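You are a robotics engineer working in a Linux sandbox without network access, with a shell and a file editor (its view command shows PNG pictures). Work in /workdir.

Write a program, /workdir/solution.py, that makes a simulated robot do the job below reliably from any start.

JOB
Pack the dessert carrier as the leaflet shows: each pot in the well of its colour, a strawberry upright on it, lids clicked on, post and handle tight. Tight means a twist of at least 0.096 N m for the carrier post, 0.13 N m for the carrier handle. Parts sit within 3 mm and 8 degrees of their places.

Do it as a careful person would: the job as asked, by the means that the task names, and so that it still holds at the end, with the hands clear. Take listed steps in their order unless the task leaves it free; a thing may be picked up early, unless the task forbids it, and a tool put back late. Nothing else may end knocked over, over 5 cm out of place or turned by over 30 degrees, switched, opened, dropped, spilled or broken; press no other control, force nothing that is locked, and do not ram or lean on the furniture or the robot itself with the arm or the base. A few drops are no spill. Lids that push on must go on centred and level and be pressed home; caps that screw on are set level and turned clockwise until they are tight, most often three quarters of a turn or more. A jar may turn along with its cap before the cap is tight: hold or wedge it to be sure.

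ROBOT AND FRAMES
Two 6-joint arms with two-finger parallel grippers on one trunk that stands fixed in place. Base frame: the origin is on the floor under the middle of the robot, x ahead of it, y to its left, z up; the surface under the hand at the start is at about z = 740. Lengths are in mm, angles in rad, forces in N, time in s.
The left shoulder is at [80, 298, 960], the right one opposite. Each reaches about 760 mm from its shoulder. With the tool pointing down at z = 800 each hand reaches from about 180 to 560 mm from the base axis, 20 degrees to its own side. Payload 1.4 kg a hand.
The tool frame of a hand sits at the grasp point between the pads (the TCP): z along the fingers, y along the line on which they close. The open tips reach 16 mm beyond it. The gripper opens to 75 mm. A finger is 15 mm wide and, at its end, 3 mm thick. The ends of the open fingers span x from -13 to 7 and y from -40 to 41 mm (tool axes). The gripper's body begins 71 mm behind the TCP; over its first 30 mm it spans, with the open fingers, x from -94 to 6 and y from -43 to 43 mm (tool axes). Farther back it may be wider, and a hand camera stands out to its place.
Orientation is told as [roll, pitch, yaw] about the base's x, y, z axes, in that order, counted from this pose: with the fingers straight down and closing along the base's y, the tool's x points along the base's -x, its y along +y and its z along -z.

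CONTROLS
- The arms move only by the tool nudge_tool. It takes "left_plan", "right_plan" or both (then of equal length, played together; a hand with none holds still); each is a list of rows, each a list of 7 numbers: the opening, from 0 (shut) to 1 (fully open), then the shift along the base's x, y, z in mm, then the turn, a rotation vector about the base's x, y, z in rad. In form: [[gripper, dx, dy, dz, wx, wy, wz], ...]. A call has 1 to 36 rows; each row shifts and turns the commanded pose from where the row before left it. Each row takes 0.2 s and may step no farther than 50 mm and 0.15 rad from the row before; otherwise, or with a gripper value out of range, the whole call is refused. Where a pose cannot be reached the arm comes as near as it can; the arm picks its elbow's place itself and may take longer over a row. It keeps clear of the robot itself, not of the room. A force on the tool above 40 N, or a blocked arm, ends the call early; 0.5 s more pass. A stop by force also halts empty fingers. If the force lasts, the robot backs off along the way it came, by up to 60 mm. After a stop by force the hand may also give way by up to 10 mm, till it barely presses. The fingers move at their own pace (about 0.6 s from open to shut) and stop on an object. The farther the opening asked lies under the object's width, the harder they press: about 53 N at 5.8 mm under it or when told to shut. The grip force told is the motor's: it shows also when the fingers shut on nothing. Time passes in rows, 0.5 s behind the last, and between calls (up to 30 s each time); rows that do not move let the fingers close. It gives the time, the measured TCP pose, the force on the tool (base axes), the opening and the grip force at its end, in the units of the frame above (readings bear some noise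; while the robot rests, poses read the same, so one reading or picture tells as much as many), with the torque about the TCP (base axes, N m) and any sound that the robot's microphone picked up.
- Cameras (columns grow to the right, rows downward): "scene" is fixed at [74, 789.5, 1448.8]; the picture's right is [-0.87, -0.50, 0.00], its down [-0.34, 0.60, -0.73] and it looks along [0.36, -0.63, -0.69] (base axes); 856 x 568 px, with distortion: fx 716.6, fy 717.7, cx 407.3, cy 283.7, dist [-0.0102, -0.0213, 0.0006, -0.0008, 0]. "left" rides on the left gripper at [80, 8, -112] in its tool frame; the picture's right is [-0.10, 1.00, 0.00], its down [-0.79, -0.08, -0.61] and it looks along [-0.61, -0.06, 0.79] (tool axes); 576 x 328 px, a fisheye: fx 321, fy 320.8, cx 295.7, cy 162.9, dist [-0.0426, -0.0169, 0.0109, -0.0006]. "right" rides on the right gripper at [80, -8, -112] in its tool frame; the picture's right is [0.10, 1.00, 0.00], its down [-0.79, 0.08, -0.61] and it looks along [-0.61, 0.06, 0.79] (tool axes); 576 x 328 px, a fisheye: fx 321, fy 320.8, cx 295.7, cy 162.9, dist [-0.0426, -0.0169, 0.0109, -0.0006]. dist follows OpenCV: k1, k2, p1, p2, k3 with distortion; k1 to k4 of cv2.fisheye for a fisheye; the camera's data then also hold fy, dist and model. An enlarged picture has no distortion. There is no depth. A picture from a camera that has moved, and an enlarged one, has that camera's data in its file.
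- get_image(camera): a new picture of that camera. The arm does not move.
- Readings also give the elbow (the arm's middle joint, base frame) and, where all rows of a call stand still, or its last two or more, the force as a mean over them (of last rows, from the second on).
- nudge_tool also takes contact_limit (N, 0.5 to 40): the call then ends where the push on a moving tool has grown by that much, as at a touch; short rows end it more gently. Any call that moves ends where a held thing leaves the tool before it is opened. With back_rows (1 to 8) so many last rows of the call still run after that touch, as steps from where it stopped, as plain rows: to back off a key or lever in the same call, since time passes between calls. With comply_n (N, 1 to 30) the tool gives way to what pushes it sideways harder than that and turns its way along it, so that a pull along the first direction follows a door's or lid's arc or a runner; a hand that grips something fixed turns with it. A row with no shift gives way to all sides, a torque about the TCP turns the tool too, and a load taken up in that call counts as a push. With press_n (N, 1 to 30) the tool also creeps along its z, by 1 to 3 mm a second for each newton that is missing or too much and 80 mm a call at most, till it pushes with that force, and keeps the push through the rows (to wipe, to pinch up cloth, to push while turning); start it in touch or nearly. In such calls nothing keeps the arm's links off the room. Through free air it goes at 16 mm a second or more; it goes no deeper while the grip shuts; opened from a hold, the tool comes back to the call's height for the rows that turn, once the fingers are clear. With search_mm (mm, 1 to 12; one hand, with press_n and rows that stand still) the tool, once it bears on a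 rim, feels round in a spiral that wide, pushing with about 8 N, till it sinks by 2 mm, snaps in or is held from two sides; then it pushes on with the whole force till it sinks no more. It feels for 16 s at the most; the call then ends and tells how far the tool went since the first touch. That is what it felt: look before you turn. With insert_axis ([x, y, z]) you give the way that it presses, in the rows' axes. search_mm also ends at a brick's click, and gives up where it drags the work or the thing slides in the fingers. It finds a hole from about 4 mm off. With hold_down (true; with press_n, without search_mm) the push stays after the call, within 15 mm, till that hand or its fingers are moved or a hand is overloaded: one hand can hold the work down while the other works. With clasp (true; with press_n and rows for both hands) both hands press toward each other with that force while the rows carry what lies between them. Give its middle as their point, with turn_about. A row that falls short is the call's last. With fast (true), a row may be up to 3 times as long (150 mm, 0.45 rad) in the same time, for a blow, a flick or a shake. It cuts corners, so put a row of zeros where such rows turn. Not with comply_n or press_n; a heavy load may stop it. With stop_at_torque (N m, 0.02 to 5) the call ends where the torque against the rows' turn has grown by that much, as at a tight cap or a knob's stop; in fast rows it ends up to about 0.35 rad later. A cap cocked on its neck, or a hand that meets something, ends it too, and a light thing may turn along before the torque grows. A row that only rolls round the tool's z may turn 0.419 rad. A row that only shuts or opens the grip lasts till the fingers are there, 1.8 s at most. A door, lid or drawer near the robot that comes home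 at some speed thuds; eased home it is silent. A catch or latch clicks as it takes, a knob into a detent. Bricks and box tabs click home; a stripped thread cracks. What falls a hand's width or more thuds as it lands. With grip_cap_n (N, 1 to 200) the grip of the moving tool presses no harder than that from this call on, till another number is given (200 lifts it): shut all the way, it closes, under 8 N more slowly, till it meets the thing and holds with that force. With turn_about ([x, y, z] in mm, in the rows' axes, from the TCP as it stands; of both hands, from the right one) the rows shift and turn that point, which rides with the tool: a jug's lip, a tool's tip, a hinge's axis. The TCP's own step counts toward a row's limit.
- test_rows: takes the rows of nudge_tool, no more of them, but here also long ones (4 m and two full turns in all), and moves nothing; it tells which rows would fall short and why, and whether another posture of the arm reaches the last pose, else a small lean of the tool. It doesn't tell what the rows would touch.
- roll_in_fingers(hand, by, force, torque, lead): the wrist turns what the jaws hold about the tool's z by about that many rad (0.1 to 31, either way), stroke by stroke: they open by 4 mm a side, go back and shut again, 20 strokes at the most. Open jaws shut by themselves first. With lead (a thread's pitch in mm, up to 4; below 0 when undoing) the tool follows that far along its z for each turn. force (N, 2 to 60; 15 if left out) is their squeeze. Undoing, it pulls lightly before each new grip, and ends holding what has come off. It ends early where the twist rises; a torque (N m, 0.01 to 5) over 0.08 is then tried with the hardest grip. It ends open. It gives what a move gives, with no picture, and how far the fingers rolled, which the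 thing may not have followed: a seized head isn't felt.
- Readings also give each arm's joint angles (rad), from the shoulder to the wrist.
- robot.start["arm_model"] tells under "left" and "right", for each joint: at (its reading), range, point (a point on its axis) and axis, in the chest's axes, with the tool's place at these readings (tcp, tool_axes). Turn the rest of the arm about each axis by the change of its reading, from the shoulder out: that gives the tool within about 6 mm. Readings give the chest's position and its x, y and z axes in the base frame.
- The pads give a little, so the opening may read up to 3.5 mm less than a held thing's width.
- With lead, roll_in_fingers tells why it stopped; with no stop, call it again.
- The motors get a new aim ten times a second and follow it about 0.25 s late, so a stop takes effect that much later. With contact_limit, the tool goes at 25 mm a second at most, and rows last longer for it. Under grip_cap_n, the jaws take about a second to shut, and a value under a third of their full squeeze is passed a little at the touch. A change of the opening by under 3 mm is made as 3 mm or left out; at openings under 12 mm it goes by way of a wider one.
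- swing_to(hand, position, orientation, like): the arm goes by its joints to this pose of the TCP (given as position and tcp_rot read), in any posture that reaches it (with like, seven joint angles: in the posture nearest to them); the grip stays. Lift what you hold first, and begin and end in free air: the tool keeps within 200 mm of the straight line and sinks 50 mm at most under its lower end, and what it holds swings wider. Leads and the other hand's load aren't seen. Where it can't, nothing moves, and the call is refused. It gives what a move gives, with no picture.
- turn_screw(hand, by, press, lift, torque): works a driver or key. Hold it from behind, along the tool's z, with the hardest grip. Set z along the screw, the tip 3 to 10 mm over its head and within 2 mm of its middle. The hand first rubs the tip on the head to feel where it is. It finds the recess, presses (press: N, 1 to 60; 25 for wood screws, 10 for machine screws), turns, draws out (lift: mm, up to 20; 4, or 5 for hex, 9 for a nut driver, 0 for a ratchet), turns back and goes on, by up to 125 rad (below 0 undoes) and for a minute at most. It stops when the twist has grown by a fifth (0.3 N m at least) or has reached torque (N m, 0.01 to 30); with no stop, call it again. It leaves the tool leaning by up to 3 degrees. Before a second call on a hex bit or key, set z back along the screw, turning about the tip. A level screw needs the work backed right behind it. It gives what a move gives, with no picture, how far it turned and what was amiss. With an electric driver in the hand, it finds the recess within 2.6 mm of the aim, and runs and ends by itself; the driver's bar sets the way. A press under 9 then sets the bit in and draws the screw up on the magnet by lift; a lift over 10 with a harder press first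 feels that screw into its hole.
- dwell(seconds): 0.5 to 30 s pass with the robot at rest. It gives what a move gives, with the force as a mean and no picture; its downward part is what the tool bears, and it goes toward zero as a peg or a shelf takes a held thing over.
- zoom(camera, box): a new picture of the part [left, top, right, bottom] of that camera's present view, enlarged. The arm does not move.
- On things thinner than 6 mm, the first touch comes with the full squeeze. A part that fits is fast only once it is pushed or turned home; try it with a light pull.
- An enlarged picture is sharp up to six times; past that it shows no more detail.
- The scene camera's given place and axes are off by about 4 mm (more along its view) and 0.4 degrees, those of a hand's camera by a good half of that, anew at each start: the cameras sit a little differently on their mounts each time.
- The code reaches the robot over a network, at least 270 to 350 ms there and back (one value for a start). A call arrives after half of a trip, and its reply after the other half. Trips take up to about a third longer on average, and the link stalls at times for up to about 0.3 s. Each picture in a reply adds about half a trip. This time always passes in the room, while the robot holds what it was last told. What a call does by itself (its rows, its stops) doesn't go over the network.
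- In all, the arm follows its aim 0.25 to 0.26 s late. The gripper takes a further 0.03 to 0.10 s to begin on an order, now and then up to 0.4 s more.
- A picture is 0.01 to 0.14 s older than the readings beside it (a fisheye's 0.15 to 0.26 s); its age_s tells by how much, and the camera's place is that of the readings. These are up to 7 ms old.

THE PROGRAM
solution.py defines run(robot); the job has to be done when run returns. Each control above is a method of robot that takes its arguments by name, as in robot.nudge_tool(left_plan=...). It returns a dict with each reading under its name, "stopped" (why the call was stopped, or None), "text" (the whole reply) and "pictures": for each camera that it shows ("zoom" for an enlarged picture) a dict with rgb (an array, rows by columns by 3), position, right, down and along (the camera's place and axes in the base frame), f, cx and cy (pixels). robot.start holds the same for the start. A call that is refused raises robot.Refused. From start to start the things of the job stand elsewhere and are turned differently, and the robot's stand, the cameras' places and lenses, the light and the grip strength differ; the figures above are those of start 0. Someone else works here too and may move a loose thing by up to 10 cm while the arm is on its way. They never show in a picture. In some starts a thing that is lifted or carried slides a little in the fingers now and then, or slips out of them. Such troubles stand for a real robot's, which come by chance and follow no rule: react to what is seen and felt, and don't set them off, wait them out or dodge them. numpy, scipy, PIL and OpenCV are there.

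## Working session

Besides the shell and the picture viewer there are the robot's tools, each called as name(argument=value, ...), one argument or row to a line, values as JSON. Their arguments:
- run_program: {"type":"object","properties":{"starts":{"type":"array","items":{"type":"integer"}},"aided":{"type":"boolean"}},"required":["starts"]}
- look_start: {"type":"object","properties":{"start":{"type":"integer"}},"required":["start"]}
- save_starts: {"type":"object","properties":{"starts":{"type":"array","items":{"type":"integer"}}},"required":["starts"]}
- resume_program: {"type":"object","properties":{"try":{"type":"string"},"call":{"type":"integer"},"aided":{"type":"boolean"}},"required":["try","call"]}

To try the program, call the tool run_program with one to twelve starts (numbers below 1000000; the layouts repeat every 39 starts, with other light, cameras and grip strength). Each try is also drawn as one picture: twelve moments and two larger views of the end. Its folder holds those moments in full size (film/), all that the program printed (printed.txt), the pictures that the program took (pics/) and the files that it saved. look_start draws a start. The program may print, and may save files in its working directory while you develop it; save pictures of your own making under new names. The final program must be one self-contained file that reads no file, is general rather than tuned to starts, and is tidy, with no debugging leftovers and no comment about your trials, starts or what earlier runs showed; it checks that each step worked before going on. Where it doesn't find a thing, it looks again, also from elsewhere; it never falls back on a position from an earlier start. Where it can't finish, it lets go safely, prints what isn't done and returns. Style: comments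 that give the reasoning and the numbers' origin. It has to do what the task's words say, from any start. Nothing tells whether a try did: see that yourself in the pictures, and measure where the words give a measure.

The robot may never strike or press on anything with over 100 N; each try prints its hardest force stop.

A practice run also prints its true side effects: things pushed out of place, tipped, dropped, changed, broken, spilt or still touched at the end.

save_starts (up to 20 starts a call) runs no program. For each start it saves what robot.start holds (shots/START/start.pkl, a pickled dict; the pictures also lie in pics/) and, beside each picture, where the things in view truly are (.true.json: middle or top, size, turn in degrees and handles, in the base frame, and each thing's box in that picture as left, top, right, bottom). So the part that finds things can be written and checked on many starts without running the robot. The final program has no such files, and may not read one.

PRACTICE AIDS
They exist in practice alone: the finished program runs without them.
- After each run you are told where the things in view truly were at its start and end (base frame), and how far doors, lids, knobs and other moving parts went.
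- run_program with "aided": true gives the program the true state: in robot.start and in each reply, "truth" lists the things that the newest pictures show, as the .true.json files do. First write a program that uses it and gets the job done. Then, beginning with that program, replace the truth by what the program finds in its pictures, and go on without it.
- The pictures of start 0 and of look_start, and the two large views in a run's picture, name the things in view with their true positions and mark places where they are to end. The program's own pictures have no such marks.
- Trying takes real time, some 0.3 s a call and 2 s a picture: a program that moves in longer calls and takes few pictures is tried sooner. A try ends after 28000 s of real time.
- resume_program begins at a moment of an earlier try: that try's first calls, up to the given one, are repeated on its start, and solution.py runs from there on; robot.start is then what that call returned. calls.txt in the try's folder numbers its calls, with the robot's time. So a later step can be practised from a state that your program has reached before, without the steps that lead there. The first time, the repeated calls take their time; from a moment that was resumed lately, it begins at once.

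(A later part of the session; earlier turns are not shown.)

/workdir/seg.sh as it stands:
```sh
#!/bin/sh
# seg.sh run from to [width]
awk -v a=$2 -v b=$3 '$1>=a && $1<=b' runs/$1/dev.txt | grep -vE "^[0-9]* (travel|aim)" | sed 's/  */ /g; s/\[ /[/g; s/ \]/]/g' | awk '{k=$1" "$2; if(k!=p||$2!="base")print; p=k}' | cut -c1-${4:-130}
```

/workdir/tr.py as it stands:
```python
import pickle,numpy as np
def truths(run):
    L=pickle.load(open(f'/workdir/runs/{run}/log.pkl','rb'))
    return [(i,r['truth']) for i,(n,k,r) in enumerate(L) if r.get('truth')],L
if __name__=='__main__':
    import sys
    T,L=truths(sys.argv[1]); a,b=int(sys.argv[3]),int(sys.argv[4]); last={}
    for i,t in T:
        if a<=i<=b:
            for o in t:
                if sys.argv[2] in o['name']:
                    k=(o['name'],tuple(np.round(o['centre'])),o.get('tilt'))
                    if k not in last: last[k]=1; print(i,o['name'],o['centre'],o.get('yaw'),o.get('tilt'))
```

run_program(
  starts=[313,315,316,319,323,324,326,329,330,337],
  aided=true,
)

```text
start 313: the program ran to its end; ended at 1770 s after 793 calls; force stops 0; side effects: none; picture: runs/048_start313/film.png
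truly, at the start (base frame, mm): carrier base middle [363.0, 88.0, 754.0], turned -88.0 degrees; strawberry fluff pot middle [248.0, 574.0, 770.0], turned -8.0 degrees; small strawberry middle [389.0, 510.0, 755.0], turned -51.0 degrees; lemon fluff pot middle [524.0, 298.0, 770.0], turned 71.0 degrees; small strawberry middle [347.0, 458.0, 755.0], turned 175.0 degrees; chocolate fluff pot middle [410.0, 253.0, 770.0], turned -18.0 degrees; small strawberry middle [350.0, 345.0, 755.0], turned 62.0 degrees; blueberry fluff pot middle [529.0, 105.0, 770.0], turned 41.0 degrees; small strawberry middle [210.0, 177.0, 755.0], turned 49.0 degrees; cool pack middle [462.0, 442.0, 774.0], turned 11.0 degrees; keeper disc middle [497.0, -133.0, 749.0], turned -91.0 degrees; dome lid middle [241.0, -150.0, 759.0], turned -69.0 degrees; dome lid middle [240.0, -378.0, 759.0], turned 10.0 degrees; dome lid middle [356.0, -84.0, 759.0], turned -95.0 degrees; dome lid middle [200.0, 89.0, 759.0], turned -36.0 degrees; carrier post middle [244.0, -271.0, 808.0], turned -90.0 degrees
truly, at the end (base frame, mm): carrier base middle [363.0, 88.0, 754.0], turned -88.0 degrees; strawberry fluff pot middle [314.0, 134.0, 785.0], turned -115.0 degrees; lemon fluff pot middle [317.0, 39.0, 785.0], turned 104.0 degrees; small strawberry middle [318.0, 40.0, 822.0], turned 119.0 degrees; chocolate fluff pot middle [411.0, 42.0, 785.0], turned -16.0 degrees; small strawberry middle [314.0, 134.0, 822.0], turned 15.0 degrees; blueberry fluff pot middle [409.0, 137.0, 785.0], turned -80.0 degrees; small strawberry middle [411.0, 42.0, 822.0], turned 60.0 degrees; cool pack middle [362.0, 88.0, 789.0], turned -89.0 degrees; keeper disc middle [364.0, 89.0, 855.0], turned -61.0 degrees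; dome lid middle [409.0, 137.0, 826.0], turned -79.0 degrees; dome lid middle [411.0, 42.0, 826.0], turned -158.0 degrees; dome lid middle [317.0, 39.0, 826.0], turned -84.0 degrees; dome lid middle [314.0, 134.0, 826.0], turned -63.0 degrees; carrier handle middle [363.0, 88.0, 886.0], turned -158.0 degrees; fruit slate middle [244.0, 375.0, 743.0], turned -90.0 degrees
The carrier is packed.
real 2121 cpu 121 calls 794 MB 275

start 315: the program ran to its end; ended at 2176 s after 987 calls; force stops 0; side effects: none; picture: runs/048_start315/film.png
truly, at the start (base frame, mm): carrier base middle [500.0, 105.0, 754.0], turned -64.0 degrees; strawberry fluff pot middle [319.0, 210.0, 770.0], turned -65.0 degrees; small strawberry middle [463.0, 410.0, 755.0], turned 5.0 degrees; lemon fluff pot middle [586.0, 415.0, 770.0], turned -20.0 degrees; small strawberry middle [298.0, 142.0, 755.0], turned -14.0 degrees; chocolate fluff pot middle [484.0, 312.0, 770.0], turned -15.0 degrees; small strawberry middle [299.0, 565.0, 755.0], turned -97.0 degrees; blueberry fluff pot middle [601.0, 311.0, 770.0], turned -80.0 degrees; small strawberry middle [329.0, 476.0, 761.0], turned 24.0 degrees; cool pack middle [462.0, 529.0, 774.0], turned -80.0 degrees; keeper disc middle [566.0, -146.0, 749.0], turned -91.0 degrees; dome lid middle [292.0, 31.0, 759.0], turned 142.0 degrees; dome lid middle [237.0, -63.0, 759.0], turned 92.0 degrees; dome lid middle [526.0, -312.0, 759.0], turned 47.0 degrees; dome lid middle [381.0, -112.0, 759.0], turned -122.0 degrees; carrier post middle [294.0, -270.0, 808.0], turned -90.0 degrees
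truly, at the end (base frame, mm): carrier base middle [435.0, 79.0, 754.0], turned -64.0 degrees; strawberry fluff pot middle [371.0, 101.0, 785.0], turned -59.0 degrees; small strawberry middle [373.0, 101.0, 822.0], turned -40.0 degrees; lemon fluff pot middle [413.0, 16.0, 785.0], turned 28.0 degrees; chocolate fluff pot middle [498.0, 58.0, 785.0], turned -70.0 degrees; small strawberry middle [413.0, 16.0, 822.0], turned -141.0 degrees; blueberry fluff pot middle [457.0, 143.0, 785.0], turned -166.0 degrees; cool pack middle [434.0, 79.0, 789.0], turned -134.0 degrees; keeper disc middle [434.0, 78.0, 855.0], turned -66.0 degrees; dome lid middle [457.0, 143.0, 826.0], turned 138.0 degrees; dome lid middle [498.0, 58.0, 826.0], turned 118.0 degrees; dome lid middle [413.0, 16.0, 826.0], turned 113.0 degrees; dome lid middle [371.0, 101.0, 826.0], turned -97.0 degrees; carrier handle middle [435.0, 79.0, 886.0], turned -164.0 degrees; fruit slate middle [306.0, 381.0, 743.0], turned -99.0 degrees; drying board middle [364.0, -270.0, 750.0], turned -90.0 degrees
T 55 the carrier base is not where it was
The carrier is packed.
real 2573 cpu 146 calls 988 MB 279

start 316: the program ran to its end; ended at 3215 s after 1386 calls; force stops 0; side effects: none; picture: runs/048_start316/film.png
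truly, at the start (base frame, mm): carrier base middle [444.0, -79.0, 754.0], turned -90.0 degrees; strawberry fluff pot middle [515.0, 329.0, 770.0], turned 149.0 degrees; small strawberry middle [530.0, 203.0, 755.0], turned 131.0 degrees; lemon fluff pot middle [465.0, 111.0, 770.0], turned -95.0 degrees; small strawberry middle [390.0, 86.0, 755.0], turned -84.0 degrees; chocolate fluff pot middle [573.0, 77.0, 770.0], turned 134.0 degrees; small strawberry middle [437.0, 307.0, 755.0], turned 42.0 degrees; blueberry fluff pot middle [647.0, 340.0, 770.0], turned -160.0 degrees; small strawberry middle [447.0, 174.0, 755.0], turned -17.0 degrees; cool pack middle [735.0, 201.0, 774.0], turned -94.0 degrees; keeper disc middle [584.0, -275.0, 749.0], turned -90.0 degrees; dome lid middle [279.0, 22.0, 759.0], turned -42.0 degrees; dome lid middle [355.0, -522.0, 759.0], turned -14.0 degrees; dome lid middle [289.0, -151.0, 759.0], turned 142.0 degrees; dome lid middle [329.0, -249.0, 759.0], turned -77.0 degrees; carrier post middle [332.0, -409.0, 808.0], turned -94.0 degrees
truly, at the end (base frame, mm): carrier base middle [444.0, -79.0, 754.0], turned -91.0 degrees; strawberry fluff pot middle [397.0, -31.0, 785.0], turned 99.0 degrees; small strawberry middle [397.0, -32.0, 822.0], turned 100.0 degrees; lemon fluff pot middle [396.0, -126.0, 785.0], turned -101.0 degrees; small strawberry middle [397.0, -124.0, 822.0], turned -87.0 degrees; chocolate fluff pot middle [489.0, -127.0, 785.0], turned 41.0 degrees; small strawberry middle [490.0, -32.0, 822.0], turned -23.0 degrees; blueberry fluff pot middle [491.0, -33.0, 785.0], turned 90.0 degrees; cool pack middle [444.0, -79.0, 789.0], turned -22.0 degrees; keeper disc middle [443.0, -79.0, 855.0], turned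 -62.0 degrees; dome lid middle [397.0, -31.0, 826.0], turned -31.0 degrees; dome lid middle [491.0, -33.0, 826.0], turned -2.0 degrees; dome lid middle [489.0, -127.0, 826.0], turned 151.0 degrees; dome lid middle [396.0, -126.0, 826.0], turned -4.0 degrees; carrier handle middle [444.0, -79.0, 886.0], turned 59.0 degrees; drying board middle [402.0, -415.0, 750.0], turned -94.0 degrees
T 209 the left arm did not get to its goal
T 367 the left arm did not get to its goal
T 790 the right arm did not get to its goal
T 894 the right arm did not get to its goal
T 1006 the right arm did not get to its goal
The carrier is packed.
real 3601 cpu 284 calls 1387 MB 336

start 319: the program ran to its end; ended at 2299 s after 1046 calls; force stops 0; side effects: none; picture: runs/048_start319/film.png
truly, at the start (base frame, mm): carrier base middle [424.0, 50.0, 754.0], turned -90.0 degrees; strawberry fluff pot middle [381.0, 239.0, 770.0], turned -172.0 degrees; small strawberry middle [337.0, 533.0, 755.0], turned 42.0 degrees; lemon fluff pot middle [561.0, 241.0, 770.0], turned 179.0 degrees; small strawberry middle [227.0, 372.0, 755.0], turned -117.0 degrees; chocolate fluff pot middle [425.0, 464.0, 770.0], turned 52.0 degrees; small strawberry middle [581.0, 155.0, 755.0], turned 17.0 degrees; blueberry fluff pot middle [530.0, 373.0, 770.0], turned 58.0 degrees; small strawberry middle [290.0, 172.0, 755.0], turned 81.0 degrees; cool pack middle [397.0, 375.0, 774.0], turned 3.0 degrees; keeper disc middle [534.0, -175.0, 749.0], turned -90.0 degrees; dome lid middle [365.0, -109.0, 759.0], turned -88.0 degrees; dome lid middle [364.0, -189.0, 759.0], turned -3.0 degrees; dome lid middle [262.0, 66.0, 759.0], turned -27.0 degrees; dome lid middle [270.0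, -70.0, 759.0], turned -167.0 degrees; carrier post middle [355.0, -320.0, 808.0], turned -97.0 degrees
truly, at the end (base frame, mm): carrier base middle [424.0, 50.0, 754.0], turned -90.0 degrees; strawberry fluff pot middle [381.0, 233.0, 770.0], turned -170.0 degrees; lemon fluff pot middle [561.0, 241.0, 770.0], turned 179.0 degrees; chocolate fluff pot middle [425.0, 464.0, 770.0], turned 52.0 degrees; small strawberry middle [581.0, 155.0, 755.0], turned 17.0 degrees; blueberry fluff pot middle [530.0, 373.0, 770.0], turned 58.0 degrees; small strawberry middle [290.0, 172.0, 755.0], turned 81.0 degrees; cool pack middle [446.0, 307.0, 766.0], turned -90.0 degrees; keeper disc middle [534.0, -175.0, 749.0], turned -90.0 degrees; dome lid middle [365.0, -109.0, 759.0], turned -88.0 degrees; dome lid middle [364.0, -189.0, 759.0], turned -3.0 degrees; dome lid middle [262.0, 66.0, 759.0], turned -27.0 degrees; dome lid middle [270.0, -70.0, 759.0], turned -167.0 degrees; carrier post middle [424.0, 50.0, 816.0], turned 14.0 degrees; carrier handle middle [421.0, -418.0, 751.0], turned -20.0 degrees; fruit slate middle [294.0, 325.0, 743.0], turned -90.0 degrees
T 222 the left arm did not get to its goal
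T 429 the fallen cool pack could not be stood up
T 634 the fallen cool pack could not be stood up
T 841 the fallen cool pack could not be stood up
T 1045 the fallen cool pack could not be stood up
Stopped because the fallen cool pack could not be stood up. Not done: put the cool pack over the post; put the yellow pot in its well; put the pink pot in its well; put the purple pot in its well; put the brown pot in its well; put a strawberry on the yellow pot; put a strawberry on the pink pot; put a strawberry on the purple pot; put a strawberry on the brown pot; click a lid onto the yellow pot; click a lid onto the pink pot; click a lid onto the purple pot; click a lid onto the brown pot; put the keeper disc on; put the handle on; tighten the handle; draw the hands back.
real 2391 cpu 317 calls 1047 MB 375

start 323: the program ran to its end; ended at 2971 s after 1272 calls; force stops 0; side effects: fc berry3 on the floor; picture: runs/048_start323/film.png
truly, at the start (base frame, mm): carrier base middle [432.0, 110.0, 754.0], turned 88.0 degrees; strawberry fluff pot middle [591.0, 214.0, 770.0], turned 2.0 degrees; small strawberry middle [626.0, 341.0, 755.0], turned -96.0 degrees; lemon fluff pot middle [375.0, 372.0, 770.0], turned -94.0 degrees; small strawberry middle [486.0, 271.0, 755.0], turned -83.0 degrees; chocolate fluff pot middle [404.0, 278.0, 770.0], turned 125.0 degrees; small strawberry middle [389.0, 564.0, 755.0], turned 82.0 degrees; blueberry fluff pot middle [513.0, 381.0, 770.0], turned 93.0 degrees; small strawberry middle [311.0, 245.0, 755.0], turned -122.0 degrees; cool pack middle [429.0, 495.0, 774.0], turned 98.0 degrees; keeper disc middle [529.0, -114.0, 749.0], turned -86.0 degrees; dome lid middle [270.0, 126.0, 759.0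], turned -165.0 degrees; dome lid middle [300.0, -379.0, 759.0], turned 105.0 degrees; dome lid middle [267.0, 1.0, 759.0], turned 122.0 degrees; dome lid middle [320.0, -116.0, 759.0], turned -80.0 degrees; carrier post middle [277.0, -265.0, 808.0], turned -91.0 degrees
truly, at the end (base frame, mm): carrier base middle [406.0, 60.0, 754.0], turned 88.0 degrees; strawberry fluff pot middle [451.0, 12.0, 785.0], turned -23.0 degrees; small strawberry middle [354.0, 10.0, 830.0], turned -91.0 degrees; lemon fluff pot middle [455.0, 106.0, 785.0], turned 134.0 degrees; small strawberry middle [452.0, 12.0, 822.0], turned -44.0 degrees; chocolate fluff pot middle [360.0, 109.0, 785.0], turned 82.0 degrees; small strawberry middle [454.0, 107.0, 822.0], turned -63.0 degrees; blueberry fluff pot middle [361.0, 19.0, 790.0], turned 152.0 degrees; small strawberry middle [177.0, 280.0, 13.0], turned 36.0 degrees; cool pack middle [406.0, 61.0, 789.0], turned 35.0 degrees; keeper disc middle [529.0, -114.0, 749.0], turned -86.0 degrees; dome lid middle [270.0, 126.0, 759.0], turned -165.0 degrees; dome lid middle [300.0, -379.0, 759.0], turned 105.0 degrees; dome lid middle [267.0, 1.0, 759.0], turned 122.0 degrees; dome lid middle [320.0, -116.0, 759.0], turned -80.0 degrees; carrier post middle [406.0, 60.0, 816.0], turned -23.0 degrees
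T 279 the left arm did not get to its goal
T 476 the strawberry has not stayed in its place
T 540 the strawberry is not well in its place
T 685 no strawberry is to be seen
T 859 no strawberry is to be seen
T 953 no strawberry is to be seen
T 1127 no strawberry is to be seen
T 1272 no strawberry is to be seen
Stopped because no strawberry is to be seen. Not done: put a strawberry on the brown pot; click a lid onto the yellow pot; click a lid onto the pink pot; click a lid onto the purple pot; click a lid onto the brown pot; put the keeper disc on; put the handle on; tighten the handle; draw the hands back.
real 2959 cpu 356 calls 1273 MB 363

start 324: the program ran to its end; ended at 2467 s after 1103 calls; force stops 0; side effects: none; picture: runs/048_start324/film.png
truly, at the start (base frame, mm): carrier base middle [524.0, 50.0, 754.0], turned -90.0 degrees; strawberry fluff pot middle [557.0, 399.0, 770.0], turned 21.0 degrees; small strawberry middle [548.0, 313.0, 755.0], turned -127.0 degrees; lemon fluff pot middle [484.0, 534.0, 770.0], turned 90.0 degrees; small strawberry middle [382.0, 325.0, 761.0], turned -175.0 degrees; chocolate fluff pot middle [693.0, 203.0, 770.0], turned -179.0 degrees; small strawberry middle [728.0, 282.0, 755.0], turned -24.0 degrees; blueberry fluff pot middle [597.0, 212.0, 770.0], turned -150.0 degrees; small strawberry middle [346.0, 145.0, 755.0], turned 52.0 degrees; cool pack middle [628.0, 492.0, 774.0], turned -52.0 degrees; keeper disc middle [592.0, -167.0, 749.0], turned 107.0 degrees; dome lid middle [476.0, -452.0, 759.0], turned 85.0 degrees; dome lid middle [433.0, -104.0, 759.0], turned 86.0 degrees; dome lid middle [371.0, -13.0, 759.0], turned 6.0 degrees; dome lid middle [418.0, -204.0, 759.0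], turned -8.0 degrees; carrier post middle [394.0, -320.0, 808.0], turned -90.0 degrees
truly, at the end (base frame, mm): carrier base middle [403.0, 3.0, 754.0], turned -90.0 degrees; strawberry fluff pot middle [356.0, 51.0, 785.0], turned -29.0 degrees; small strawberry middle [356.0, -43.0, 822.0], turned -107.0 degrees; lemon fluff pot middle [356.0, -44.0, 785.0], turned 99.0 degrees; chocolate fluff pot middle [450.0, -44.0, 785.0], turned -169.0 degrees; small strawberry middle [449.0, -44.0, 822.0], turned 27.0 degrees; cool pack middle [403.0, 4.0, 789.0], turned -122.0 degrees; keeper disc middle [402.0, 3.0, 855.0], turned 122.0 degrees; dome lid middle [356.0, -44.0, 826.0], turned 145.0 degrees; dome lid middle [450.0, -44.0, 826.0], turned 175.0 degrees; dome lid middle [356.0, 51.0, 826.0], turned 25.0 degrees; dome lid middle [450.0, 51.0, 826.0], turned -17.0 degrees; carrier handle middle [403.0, 3.0, 886.0], turned -5.0 degrees; fruit slate middle [420.0, 323.0, 743.0], turned -79.0 degrees; drying board middle [464.0, -320.0, 750.0], turned -90.0 degrees
T 568 the strawberry is not well in its place
The carrier is packed.
real 2785 cpu 176 calls 1104 MB 307

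start 326: the program ran to its end; ended at 2019 s after 907 calls; force stops 0; side effects: none; picture: runs/048_start326/film.png
truly, at the start (base frame, mm): carrier base middle [445.0, 58.0, 754.0], turned -92.0 degrees; strawberry fluff pot middle [263.0, 131.0, 770.0], turned -97.0 degrees; small strawberry middle [452.0, 486.0, 755.0], turned 110.0 degrees; lemon fluff pot middle [287.0, 525.0, 770.0], turned 33.0 degrees; small strawberry middle [418.0, 366.0, 755.0], turned -80.0 degrees; chocolate fluff pot middle [609.0, 248.0, 770.0], turned 44.0 degrees; small strawberry middle [594.0, 380.0, 755.0], turned 118.0 degrees; blueberry fluff pot middle [520.0, 416.0, 770.0], turned -26.0 degrees; small strawberry middle [247.0, 34.0, 755.0], turned 40.0 degrees; cool pack middle [443.0, 287.0, 774.0], turned -146.0 degrees; keeper disc middle [504.0, -178.0, 749.0], turned -90.0 degrees; dome lid middle [295.0, -450.0, 759.0], turned -118.0 degrees; dome lid middle [608.0, -362.0, 759.0], turned -152.0 degrees; dome lid middle [253.0, -118.0, 759.0], turned -93.0 degrees; dome lid middle [389.0, -460.0, 759.0], turned 3.0 degrees; carrier post middle [294.0, -320.0, 808.0], turned -90.0 degrees
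truly, at the end (base frame, mm): carrier base middle [445.0, 57.0, 754.0], turned -92.0 degrees; strawberry fluff pot middle [399.0, 106.0, 785.0], turned -67.0 degrees; lemon fluff pot middle [396.0, 11.0, 785.0], turned 21.0 degrees; small strawberry middle [397.0, 12.0, 822.0], turned -76.0 degrees; chocolate fluff pot middle [490.0, 10.0, 785.0], turned 13.0 degrees; small strawberry middle [491.0, 9.0, 822.0], turned 137.0 degrees; cool pack middle [444.0, 58.0, 789.0], turned -177.0 degrees; keeper disc middle [445.0, 57.0, 855.0], turned -63.0 degrees; dome lid middle [490.0, 10.0, 826.0], turned 20.0 degrees; dome lid middle [494.0, 103.0, 826.0], turned -102.0 degrees; dome lid middle [399.0, 106.0, 826.0], turned -64.0 degrees; dome lid middle [396.0, 11.0, 826.0], turned 72.0 degrees; carrier handle middle [445.0, 57.0, 886.0], turned 11.0 degrees; fruit slate middle [294.0, 325.0, 743.0], turned -90.0 degrees; drying board middle [364.0, -320.0, 750.0], turned -90.0 degrees
The carrier is packed.
real 2458 cpu 129 calls 908 MB 276

start 329: the program ran to its end; ended at 2499 s after 1104 calls; force stops 0; side effects: none; picture: runs/048_start329/film.png
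truly, at the start (base frame, mm): carrier base middle [513.0, -55.0, 754.0], turned -102.0 degrees; strawberry fluff pot middle [500.0, 211.0, 770.0], turned -38.0 degrees; small strawberry middle [627.0, 365.0, 755.0], turned -103.0 degrees; lemon fluff pot middle [686.0, 62.0, 770.0], turned -87.0 degrees; small strawberry middle [361.0, 52.0, 755.0], turned -43.0 degrees; chocolate fluff pot middle [680.0, -46.0, 770.0], turned 151.0 degrees; small strawberry middle [539.0, 127.0, 755.0], turned 22.0 degrees; blueberry fluff pot middle [647.0, 141.0, 770.0], turned -85.0 degrees; small strawberry middle [360.0, -28.0, 755.0], turned 107.0 degrees; cool pack middle [537.0, 343.0, 774.0], turned 159.0 degrees; keeper disc middle [669.0, -293.0, 749.0], turned -86.0 degrees; dome lid middle [374.0, -226.0, 759.0], turned -151.0 degrees; dome lid middle [335.0, -105.0, 759.0], turned -164.0 degrees; dome lid middle [483.0, -223.0, 759.0], turned -77.0 degrees; dome lid middle [402.0, -341.0, 759.0], turned -15.0 degrees; carrier post middle [386.0, -444.0, 808.0], turned -108.0 degrees
truly, at the end (base frame, mm): carrier base middle [413.0, -8.0, 754.0], turned -102.0 degrees; strawberry fluff pot middle [377.0, 48.0, 785.0], turned -70.0 degrees; small strawberry middle [448.0, -63.0, 822.0], turned -82.0 degrees; lemon fluff pot middle [358.0, -44.0, 785.0], turned -168.0 degrees; chocolate fluff pot middle [449.0, -64.0, 785.0], turned -122.0 degrees; blueberry fluff pot middle [469.0, 28.0, 785.0], turned -121.0 degrees; small strawberry middle [360.0, -43.0, 822.0], turned -120.0 degrees; cool pack middle [413.0, -8.0, 789.0], turned 117.0 degrees; keeper disc middle [413.0, -8.0, 855.0], turned -34.0 degrees; dome lid middle [377.0, 48.0, 826.0], turned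 -172.0 degrees; dome lid middle [358.0, -44.0, 826.0], turned -51.0 degrees; dome lid middle [449.0, -64.0, 826.0], turned 77.0 degrees; carrier handle middle [413.0, -8.0, 886.0], turned -9.0 degrees; drying board middle [453.0, -465.0, 750.0], turned -108.0 degrees; fruit slate middle [394.0, 225.0, 743.0], turned -90.0 degrees
T 107 the left arm did not get to its goal
The carrier is packed.
real 2909 cpu 162 calls 1105 MB 292

start 330: the program ran to its end; ended at 2280 s after 1026 calls; force stops 0; side effects: none; picture: runs/048_start330/film.png
truly, at the start (base frame, mm): carrier base middle [453.0, 93.0, 754.0], turned -91.0 degrees; strawberry fluff pot middle [441.0, 274.0, 770.0], turned 2.0 degrees; small strawberry middle [603.0, 431.0, 755.0], turned 147.0 degrees; lemon fluff pot middle [634.0, 275.0, 770.0], turned 166.0 degrees; small strawberry middle [357.0, 231.0, 755.0], turned -65.0 degrees; chocolate fluff pot middle [516.0, 460.0, 770.0], turned 113.0 degrees; small strawberry middle [471.0, 583.0, 755.0], turned -1.0 degrees; blueberry fluff pot middle [654.0, 150.0, 770.0], turned -154.0 degrees; small strawberry middle [463.0, 380.0, 755.0], turned 152.0 degrees; cool pack middle [533.0, 330.0, 774.0], turned 173.0 degrees; keeper disc middle [602.0, -120.0, 749.0], turned 1.0 degrees; dome lid middle [447.0, -107.0, 759.0], turned -118.0 degrees; dome lid middle [614.0, -341.0, 759.0], turned 87.0 degrees; dome lid middle [299.0, 110.0, 759.0], turned 61.0 degrees; dome lid middle [333.0, -127.0, 759.0], turned -122.0 degrees; carrier post middle [344.0, -270.0, 808.0], turned -90.0 degrees
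truly, at the end (base frame, mm): carrier base middle [437.0, 34.0, 754.0], turned -92.0 degrees; strawberry fluff pot middle [391.0, 83.0, 785.0], turned -30.0 degrees; small strawberry middle [480.0, -13.0, 822.0], turned 155.0 degrees; lemon fluff pot middle [389.0, -11.0, 785.0], turned -174.0 degrees; small strawberry middle [391.0, 82.0, 822.0], turned -90.0 degrees; chocolate fluff pot middle [483.0, -13.0, 785.0], turned 73.0 degrees; small strawberry middle [389.0, -11.0, 822.0], turned 161.0 degrees; cool pack middle [437.0, 35.0, 789.0], turned 132.0 degrees; keeper disc middle [437.0, 35.0, 855.0], turned 31.0 degrees; dome lid middle [391.0, 83.0, 826.0], turned 74.0 degrees; dome lid middle [483.0, -13.0, 826.0], turned 81.0 degrees; dome lid middle [389.0, -11.0, 826.0], turned -104.0 degrees; carrier handle middle [437.0, 34.0, 886.0], turned -107.0 degrees; fruit slate middle [344.0, 375.0, 743.0], turned -90.0 degrees; drying board middle [414.0, -270.0, 750.0], turned -90.0 degrees
T 348 the strawberry is not well in its place
The carrier is packed.
real 2782 cpu 141 calls 1027 MB 304

start 337: the program ran to its end; ended at 2887 s after 1355 calls; force stops 0; side effects: none; picture: runs/048_start337/film.png
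truly, at the start (base frame, mm): carrier base middle [513.0, -26.0, 754.0], turned -98.0 degrees; strawberry fluff pot middle [670.0, 125.0, 770.0], turned -171.0 degrees; small strawberry middle [344.0, -26.0, 755.0], turned -88.0 degrees; lemon fluff pot middle [662.0, 421.0, 770.0], turned 62.0 degrees; small strawberry middle [485.0, 124.0, 755.0], turned -28.0 degrees; chocolate fluff pot middle [584.0, 155.0, 770.0], turned -72.0 degrees; small strawberry middle [402.0, 421.0, 755.0], turned 156.0 degrees; blueberry fluff pot middle [660.0, 265.0, 770.0], turned 2.0 degrees; small strawberry middle [510.0, 352.0, 755.0], turned 45.0 degrees; cool pack middle [502.0, 269.0, 774.0], turned -91.0 degrees; keeper disc middle [634.0, -275.0, 749.0], turned -90.0 degrees; dome lid middle [355.0, -118.0, 759.0], turned -175.0 degrees; dome lid middle [371.0, -270.0, 759.0], turned 7.0 degrees; dome lid middle [550.0, -542.0, 759.0], turned 144.0 degrees; dome lid middle [463.0, -252.0, 759.0], turned -91.0 degrees; carrier post middle [394.0, -420.0, 808.0], turned -90.0 degrees
truly, at the end (base frame, mm): carrier base middle [415.0, -1.0, 754.0], turned -99.0 degrees; strawberry fluff pot middle [375.0, 52.0, 785.0], turned 160.0 degrees; lemon fluff pot middle [361.0, -41.0, 785.0], turned 50.0 degrees; small strawberry middle [455.0, -54.0, 822.0], turned -26.0 degrees; chocolate fluff pot middle [454.0, -54.0, 785.0], turned -80.0 degrees; small strawberry middle [362.0, -41.0, 822.0], turned 166.0 degrees; small strawberry middle [373.0, 53.0, 822.0], turned -10.0 degrees; cool pack middle [414.0, -1.0, 789.0], turned -133.0 degrees; keeper disc middle [415.0, -1.0, 855.0], turned -51.0 degrees; dome lid middle [375.0, 52.0, 826.0], turned 143.0 degrees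; dome lid middle [454.0, -54.0, 826.0], turned -97.0 degrees; dome lid middle [361.0, -41.0, 826.0], turned -60.0 degrees; carrier handle middle [415.0, -1.0, 886.0], turned 168.0 degrees; drying board middle [464.0, -420.0, 750.0], turned -90.0 degrees; fruit slate middle [394.0, 225.0, 743.0], turned -90.0 degrees
T 59 the strawberry could not be picked up
T 394 the yellow pot does not go into its place
T 475 the yellow pot does not go into its place
T 737 the strawberry is not well in its place
T 938 the lid does not click on
The carrier is packed.
real 3356 cpu 221 calls 1356 MB 332
```

```bash
cd /workdir && ./seg.sh 048_start319 215 430 170 | grep -v stray | head -48; python3 tr.py 048_start319 pack 215 430 | tail -8
```

```text
217 grip cool pack 53.0 29.3 0.2 [0.23 0.21 0.34 0.31 0.09 0.05]
218 put 0.0 31
219 STOPPED nudge_tool stopped in row 10 (left hand): the held thing left the tool; the commanded pose is now the measured one
221 TROUBLE the left arm did not get to its goal
253 base 1.0 7 [2.25 -1.76 1.21 0.04 -0.04 -1.01] [2.84 2.14 2.75 0.46 0.46 1.4]
288 anyway cool pack [416. 300. 775.] (np.float64(0.98), 197, array([0.78, 0.62, 0.01]), array([416.9 , 301.15, 740.]), np.float64(125.0), np.int64(-99))
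288 plan cool pack [416.9 301.15 740.] 20.1 0 0.26 0
290 unspotted 1.0 60
290 hover cool pack [0.22 0.37 1.23 0.01 -0.01 0.2]
292 near 0.92 54 [-0.74 -0.39 0.99 0.01 -0.01 -0.26]
296 grip cool pack 52.8 30.8 -0.1 [0.36 0.13 -0.08 0.18 0.17 -0.06]
298 held cool pack 0.88 45 [0.32 -0.04 0.05 0. -0.13 -0.02] 0
298 righted 20.000443611130557 [1. 0. 0.]
298 place cool pack 20.1 59 [440. 308.]
300 held cool pack 0.69 35 [0.1 0.02 -0.1 -0. 0.01 0.01] 0
303 dip [0. 0.] [-0.4 0.09 1.97 0. 0.1 0.02] [-0.97 0.3 2.29]
312 anyway cool pack [444. 308. 775.] (np.float64(0.97), 204, array([1., -0., 0.]), array([441.25, 307.99, 740.]), np.float64(130.0), np.int64(-99))
312 plan cool pack [441.25 307.99 740.] 20.0 0 0.26 0
314 unspotted 1.0 70
314 hover cool pack [-0.9 -0.12 1.11 -0. -0.01 0.08]
316 near 0.83 58 [-0.52 0.14 0.67 -0. -0.01 -0.02]
320 grip cool pack 52.7 31.5 0.0 [-1.34 -0.04 -0.33 -0. 0.17 -0.1]
322 held cool pack 0.69 36 [-0.3 -0.07 -0.18 0.01 -0.19 0.] 0
322 righted 20.004360423022796 [1. 0. 0.]
322 place cool pack 20.0 59 [440. 308.]
324 held cool pack 0.73 38 [0.06 0.03 -0.08 0. 0.01 0.03] 0
327 dip [0. 0.] [0.49 -0.11 1.77 -0.01 0.03 0.04] [-0.73 0.06 2.7]
336 anyway cool pack [444. 308. 775.] (np.float64(0.99), 208, array([-1. , -0. , -0.01]), array([442.71, 307.52, 740.]), np.float64(132.0), np.int64(-99))
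336 plan cool pack [442.71 307.52 740.] 20.0 0 0.26 0
338 unspotted 1.0 70
338 hover cool pack [-1.72 0.09 1.07 -0. -0.01 -0.15]
340 near 0.87 61 [-0.37 0.44 0.48 -0. -0.01 -0.08]
344 grip cool pack 52.7 30.3 -0.1 [-0.38 -0.13 -1.01 -0.1 0.16 0.17]
346 held cool pack 0.73 38 [0. -0.13 -0.27 0. -0.09 -0.06] 0
346 righted 20.018071748511016 [1. 0. 0.]
346 place cool pack 20.0 59 [440. 308.]
348 held cool pack 0.69 36 [0.04 0.01 -0.07 -0.01 -0.02 -0.01] 0
351 dip [0. 0.] [2. -0.44 1.84 -0.04 0.02 0.03] [-0.89 -0.07 1.9]
360 anyway cool pack [444. 308. 775.] (np.float64(0.99), 207, array([1. , 0. , 0.01]), array([443.62, 307.21, 740.]), np.float64(132.0), np.int64(-99))
360 plan cool pack [443.62 307.21 740.] 20.0 0 0.26 0
362 unspotted 0.99 69
362 hover cool pack [-0.71 0.1 1.11 -0. -0.01 -0.25]
364 near 0.81 57 [-0.55 0.1 0.66 -0. -0.01 -0.15]
368 grip cool pack 52.7 29.8 0.3 [-1.38 0.2 -1.62 -0.01 0.36 0.02]
370 held cool pack 0.77 40 [-0.13 -0.16 -0.1 0. -0.32 -0.09] 0
370 righted 20.00543167003852 [1. 0. 0.]
370 place cool pack 20.0 59 [440. 308.]
372 held cool pack 0.73 38 [0.12 0.04 -0.14 -0.01 0.12 -0.01] 0
399 cool pack [450.0, 308.0, 770.0] -91.0 89
400 cool pack [448.0, 308.0, 770.0] -91.0 90
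401 cool pack [446.0, 308.0, 766.0] -90.0 90
402 cool pack [446.0, 308.0, 767.0] -90.0 90
417 cool pack [446.0, 306.0, 766.0] -90.0 90
419 cool pack [445.0, 307.0, 814.0] -90.0 90
421 cool pack [442.0, 308.0, 785.0] -89.0 91
423 cool pack [445.0, 307.0, 770.0] -89.0 90
```

```bash
cd /workdir && ./seg.sh 048_start323 425 560 170 | grep -v stray | head -70; python3 tr.py 048_start323 'all straw' 425 560 | tail -32;  python3 tr.py 048_start323 'blueb' 380 560 | tail -14
```

```text
428 base 0.57 167 [-0.09 -0.14 1.48 -0.31 -0.14 0.1] [0.34 0.31 0.29 0.24 0.19 0.24]
428 centre 0.88 23 [-0.14 0.18 -0.] [-0.2 0.17 -1.57]
432 base 0.69 178 [0.75 0.19 0.89 -0.33 -0.24 0.21] [0.39 0.44 0.5 0.21 0.24 0.26]
432 CHECK strawberry 0.92 37 [-0.12 0.06 0. -0.01 -0.01 0.]
432 CKPT put a strawberry on the pink pot None
436 anyway strawberry [308. 244. 748.] (np.float64(0.94), 75, array([-0.02, 0.02, 1.]), array([307.46, 244.69, 740.]), np.float64(50.0), np.float64(46.0))
436 plan strawberry [307.46 244.69 740.] 0.6 0 0.0 21
438 hover strawberry [-0.14 0.16 -0. 0. -0. 0.]
440 near 0.95 38 [0.38 -0.23 -0.04 -0. 0. 0.]
445 pinch 27.5 1.7
448 pinch 27.8 2.0
448 grip strawberry 27.8 2.0 0.1 [0.33 -0.05 0.25 -0.02 -0.04 -0.03]
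449 put -0.1 12
451 held strawberry 0.92 24 [0.02 -0.16 -0.2 0.02 0.17 -0.01] 0
451 base 0.53 187 [-0.67 -0.1 1.5 -0.24 -0.21 0.02] [0.29 0.23 0.42 0.15 0.25 0.17]
459 dip [0. 0.] [-0.09 -0.39 8.13 0.14 0.38 0.05] [-1.59 1.1 5.98]
460 base 0.53 176 [0.42 0.48 1.61 -0.27 -0.28 0.01] [0.29 0.22 0.39 0.14 0.26 0.16]
460 centre 0.61 20 [3.11 -3.52 0.03] [-0.43 -0.89 8.06]
465 base 0.52 170 [-0.15 -0.11 1.39 -0.25 -0.24 -0.08] [0.29 0.21 0.4 0.14 0.26 0.16]
465 centre 0.58 19 [0.6 -0.21 0.] [0.33 -0.04 0.41]
468 SOUND thud
469 base 0.61 229 [-1.26 0.54 0.93 -0.12 -0.19 0.03] [0.34 0.24 0.56 0.17 0.26 0.18]
469 CHECK strawberry 0.0 0 [-0. 0. 0. -0. -0. 0.]
475 anyway strawberry [424. 12. 757.] (np.float64(0.44), 4, array([0.01, -0.87, -0.5]), array([428.45, 11.97, 747.14]), np.float64(1.0), np.float64(-inf))
475 TROUBLE the strawberry has not stayed in its place
505 base 0.0 0 [0. 0. 0. 0. 0. 0.] [4. 4. 3. 0.46 0.46 1.72]
512 anyway strawberry [620. 340. 757.] (np.float64(1.0), 120, array([-0.08, 0.03, 1.]), array([622.97, 341.81, 740.]), np.float64(79.0), np.float64(63.0))
512 plan strawberry [622.97 341.81 740.] 2.9 0 0.55 20
514 hover strawberry [1.95 -0.1 0.44 0. 0. -0.]
516 near 0.9 36 [-0.7 0.27 0.54 0. 0. -0.]
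522 pinch 27.0 0.9
525 pinch 26.5 2.1
525 grip strawberry 26.5 2.1 -0.2 [1.47 -0. 1.12 0.08 -0.38 -0.11]
526 put -0.3 17
529 held strawberry 0.84 21 [-0.65 -0.33 -0.33 0.06 -0.13 -0.01] 0
529 base 0.76 179 [1.52 -2.03 1.27 -0.25 0.03 -0.11] [0.6 0.36 0.46 0.28 0.3 0.32]
534 dip [0. 0.] [1.54 -3.2 4.76 -0.43 -0.18 -0.11] [-1.36 1.02 5.47]
535 base 0.65 166 [0.23 0.7 1.49 -0.4 -0.09 -0.04] [0.44 0.26 0.32 0.21 0.25 0.28]
535 centre 0.26 7 [1.61 -3.91 0.01] [1.48 -4.11 4.52]
539 base 0.69 208 [0.17 -0.14 0.89 -0.33 -0.06 0.18] [0.71 0.33 0.44 0.24 0.28 0.3]
539 CHECK strawberry 0.82 33 [3.03 -6.8 0.68 1.24 0.01 -0.]
539 TROUBLE the strawberry is not well in its place
426 small strawberry [453.0, 11.0, 827.0] -45.0 1
427 small strawberry [451.0, 12.0, 822.0] -44.0 0
430 small strawberry [452.0, 12.0, 822.0] -44.0 0
444 small strawberry [311.0, 244.0, 755.0] -121.0 1
446 small strawberry [311.0, 244.0, 755.0] -121.0 0
449 small strawberry [312.0, 244.0, 789.0] -121.0 1
450 small strawberry [358.0, 14.0, 847.0] -137.0 1
452 small strawberry [355.0, 15.0, 832.0] -135.0 3
453 small strawberry [355.0, 15.0, 832.0] -135.0 4
455 small strawberry [356.0, 15.0, 832.0] -134.0 4
456 small strawberry [356.0, 14.0, 832.0] -134.0 4
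458 small strawberry [357.0, 14.0, 832.0] -134.0 4
461 small strawberry [357.0, 13.0, 837.0] -134.0 4
462 small strawberry [354.0, 16.0, 838.0] -134.0 4
463 small strawberry [355.0, 16.0, 838.0] -134.0 4
464 small strawberry [353.0, 17.0, 832.0] -135.0 4
467 small strawberry [241.0, 53.0, 754.0] 57.0 92
468 small strawberry [177.0, 280.0, 13.0] 36.0 91
521 small strawberry [626.0, 341.0, 755.0] -95.0 2
523 small strawberry [626.0, 340.0, 755.0] -95.0 0
524 small strawberry [626.0, 340.0, 755.0] -95.0 1
526 small strawberry [626.0, 340.0, 790.0] -95.0 1
527 small strawberry [295.0, 8.0, 919.0] -89.0 2
528 small strawberry [296.0, 7.0, 848.0] -89.0 1
529 small strawberry [296.0, 7.0, 847.0] -89.0 1
530 small strawberry [356.0, 15.0, 846.0] -89.0 1
531 small strawberry [353.0, 15.0, 832.0] -88.0 8
532 small strawberry [358.0, 9.0, 833.0] -88.0 9
533 small strawberry [357.0, 11.0, 833.0] -88.0 9
534 small strawberry [355.0, 11.0, 831.0] -85.0 16
537 small strawberry [357.0, 8.0, 830.0] -81.0 15
538 small strawberry [353.0, 6.0, 829.0] -91.0 14
380 blueberry fluff pot [361.0, 19.0, 790.0] 153.0 103
458 blueberry fluff pot [361.0, 19.0, 790.0] 153.0 102
467 blueberry fluff pot [361.0, 20.0, 790.0] 151.0 101
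534 blueberry fluff pot [361.0, 19.0, 790.0] 152.0 104
537 blueberry fluff pot [361.0, 20.0, 790.0] 150.0 102
```

```bash
cd /workdir && ./seg.sh 048_start323 262 385 170 | grep -v stray | head -60; python3 tr.py 048_start323 'blueb' 262 385 | tail -14
```

```text
262 lower [1.76 -1.64 -0.45 -0.03 -0.08 -0.15] [-0.45 0.73 4.55]
266 base 0.71 85 [-1. 0.06 1.47 0.1 -0.27 -0.58] [0.91 0.56 0.51 0.25 0.35 0.52]
266 CHECK pink pot 0.98 39 [1.65 0.76 0.21 -0.04 0.08 0.]
266 CKPT put the pink pot in its well None
266 plan purple pot [513.67 380.54 740.01] 0.2 0 0.26 1
268 hover purple pot [-1.35 0.97 0.27 0.02 0.01 0.]
270 near 0.83 50 [-0.15 0.55 0.85 0.01 -0.02 -0.]
274 grip purple pot 53.0 19.7 0.1 [0.23 0.25 0.87 -0.05 -0.27 0.3]
275 put 0.0 3
276 STOPPED nudge_tool stopped in row 7 (left hand): the held thing left the tool; the commanded pose is now the measured one
276 SOUND thud
278 TROUBLE the left arm did not get to its goal
308 base 0.0 0 [0. 0. 0. 0. 0. 0.] [4. 4. 3. 0.46 0.46 1.72]
308 plan purple pot [559.69 370.18 740.17] 0.1 0 0.26 1
311 unspotted 0.53 32
311 hover purple pot [-0.6 1.36 -0.17 -0. 0.01 0.]
313 near 0.33 20 [0.66 -1.21 0.06 0.01 0.01 0.]
314 plan purple pot [559.09 371.54 740.] 0.2 0 0.26 35
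316 unspotted 0.53 32
316 hover purple pot [0.23 0.88 -0. -0. 0. -0.]
318 near 0.48 29 [-0.13 -0.22 -0.12 -0.01 0. 0.]
322 grip purple pot 56.8 19.1 -0.7 [-0.08 -0.41 -0.97 0.06 0.17 0.01]
323 put -0.2 5
325 held purple pot 0.22 11 [-0.56 0.01 -0.54 0.01 0.28 -0.] 0
325 base 0.78 152 [1.98 -1.16 1.44 -0.19 -0.39 -0.] [0.35 0.28 0.37 0.24 0.27 0.2]
329 dip [0. 0.] [-1.68 1.44 5.44 0.77 0.84 -0.16] [-1.84 1.04 2.56]
330 lower [-1.63 1.39 5.19 0.78 0.85 -0.16] [-1.21 1.01 5.67]
334 base 0.73 248 [-0.31 0.5 0.89 -0.26 -0.44 -0.08] [0.33 0.28 0.36 0.2 0.24 0.18]
334 CHECK purple pot 0.38 23 [0.7 2.63 1.07 -0.06 0.02 0.]
334 CKPT put the purple pot in its well None
334 plan brown pot [401.92 278.34 740.06] 0.2 0 0.4 0
336 hover brown pot [0.38 0.43 0.12 0.01 -0. 0.]
338 near 0.83 50 [-0.43 -0.3 0.51 -0. -0.01 -0.]
342 grip brown pot 53.2 19.7 0.3 [-1.41 0.31 -1.01 -0.09 0.29 0.05]
343 put -0.6 32
345 held brown pot 0.88 42 [-0.68 -0.08 -0.38 0.05 -0.2 -0.02] 0
345 base 0.84 127 [0.67 -1.47 0.03 -0.18 -0.04 0.02] [0.44 0.39 0.43 0.31 0.32 0.27]
349 dip [0. 0.] [-0.94 0.72 1.45 0.52 0.87 -0.09] [0.4 -0.12 -0.2]
350 lower [-0.92 0.49 1.08 0.49 0.91 -0.11] [-0.41 0.69 5.17]
354 base 0.74 231 [-0.92 0.05 -0.22 -0.18 -0.09 -0.05] [0.38 0.34 0.41 0.26 0.25 0.2]
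354 CHECK brown pot 0.63 38 [-0.04 -0.45 -0.26 0.05 0.03 0.]
354 CKPT put the brown pot in its well None
360 anyway strawberry [388. 568. 748.] (np.float64(1.0), 120, array([0. , -0.01, 1.]), array([385.56, 565.32, 740.]), np.float64(81.0), np.float64(60.0))
360 plan strawberry [385.56 565.32 740.] 0.7 0 0.13 12
362 hover strawberry [0.16 0.39 0.14 -0. -0. -0.]
364 near 0.88 35 [-0.16 -0.13 0.44 -0. -0. -0.]
369 pinch 29.2 0.7
372 pinch 29.2 0.6
375 pinch 28.0 3.1
375 grip strawberry 28.0 3.1 0.4 [-0.62 0.13 -1.29 0.04 0.25 -0.14]
376 put -0.3 13
378 held strawberry 0.93 25 [-0.06 -0.34 -0.28 0.04 -0.03 -0.01] 0
378 base 0.81 206 [-0.85 1.71 1.81 -0.08 -0.11 0.01] [0.39 0.34 0.5 0.29 0.28 0.21]
382 dip [0. 0.] [-0.02 0.57 -1.04 0.21 0.36 0.04] [-0.48 0.57 2.25]
383 base 0.78 205 [0.49 -0.03 1.71 -0.11 -0.22 0.13] [0.33 0.28 0.42 0.25 0.24 0.18]
383 centre 0.71 20 [-0.51 0.86 -0.01] [-0.27 0.45 -1.01]
262 blueberry fluff pot [513.0, 381.0, 770.0] 93.0 0
273 blueberry fluff pot [513.0, 380.0, 770.0] 93.0 0
275 blueberry fluff pot [511.0, 380.0, 802.0] 93.0 1
276 blueberry fluff pot [567.0, 371.0, 767.0] 95.0 90
321 blueberry fluff pot [568.0, 371.0, 767.0] 94.0 90
323 blueberry fluff pot [566.0, 371.0, 800.0] 94.0 90
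324 blueberry fluff pot [351.0, 13.0, 810.0] 142.0 90
325 blueberry fluff pot [350.0, 13.0, 810.0] 142.0 90
326 blueberry fluff pot [361.0, 18.0, 811.0] 142.0 90
327 blueberry fluff pot [361.0, 19.0, 800.0] 142.0 90
328 blueberry fluff pot [363.0, 17.0, 800.0] 142.0 90
329 blueberry fluff pot [361.0, 19.0, 790.0] 153.0 102
330 blueberry fluff pot [361.0, 19.0, 790.0] 153.0 103
```

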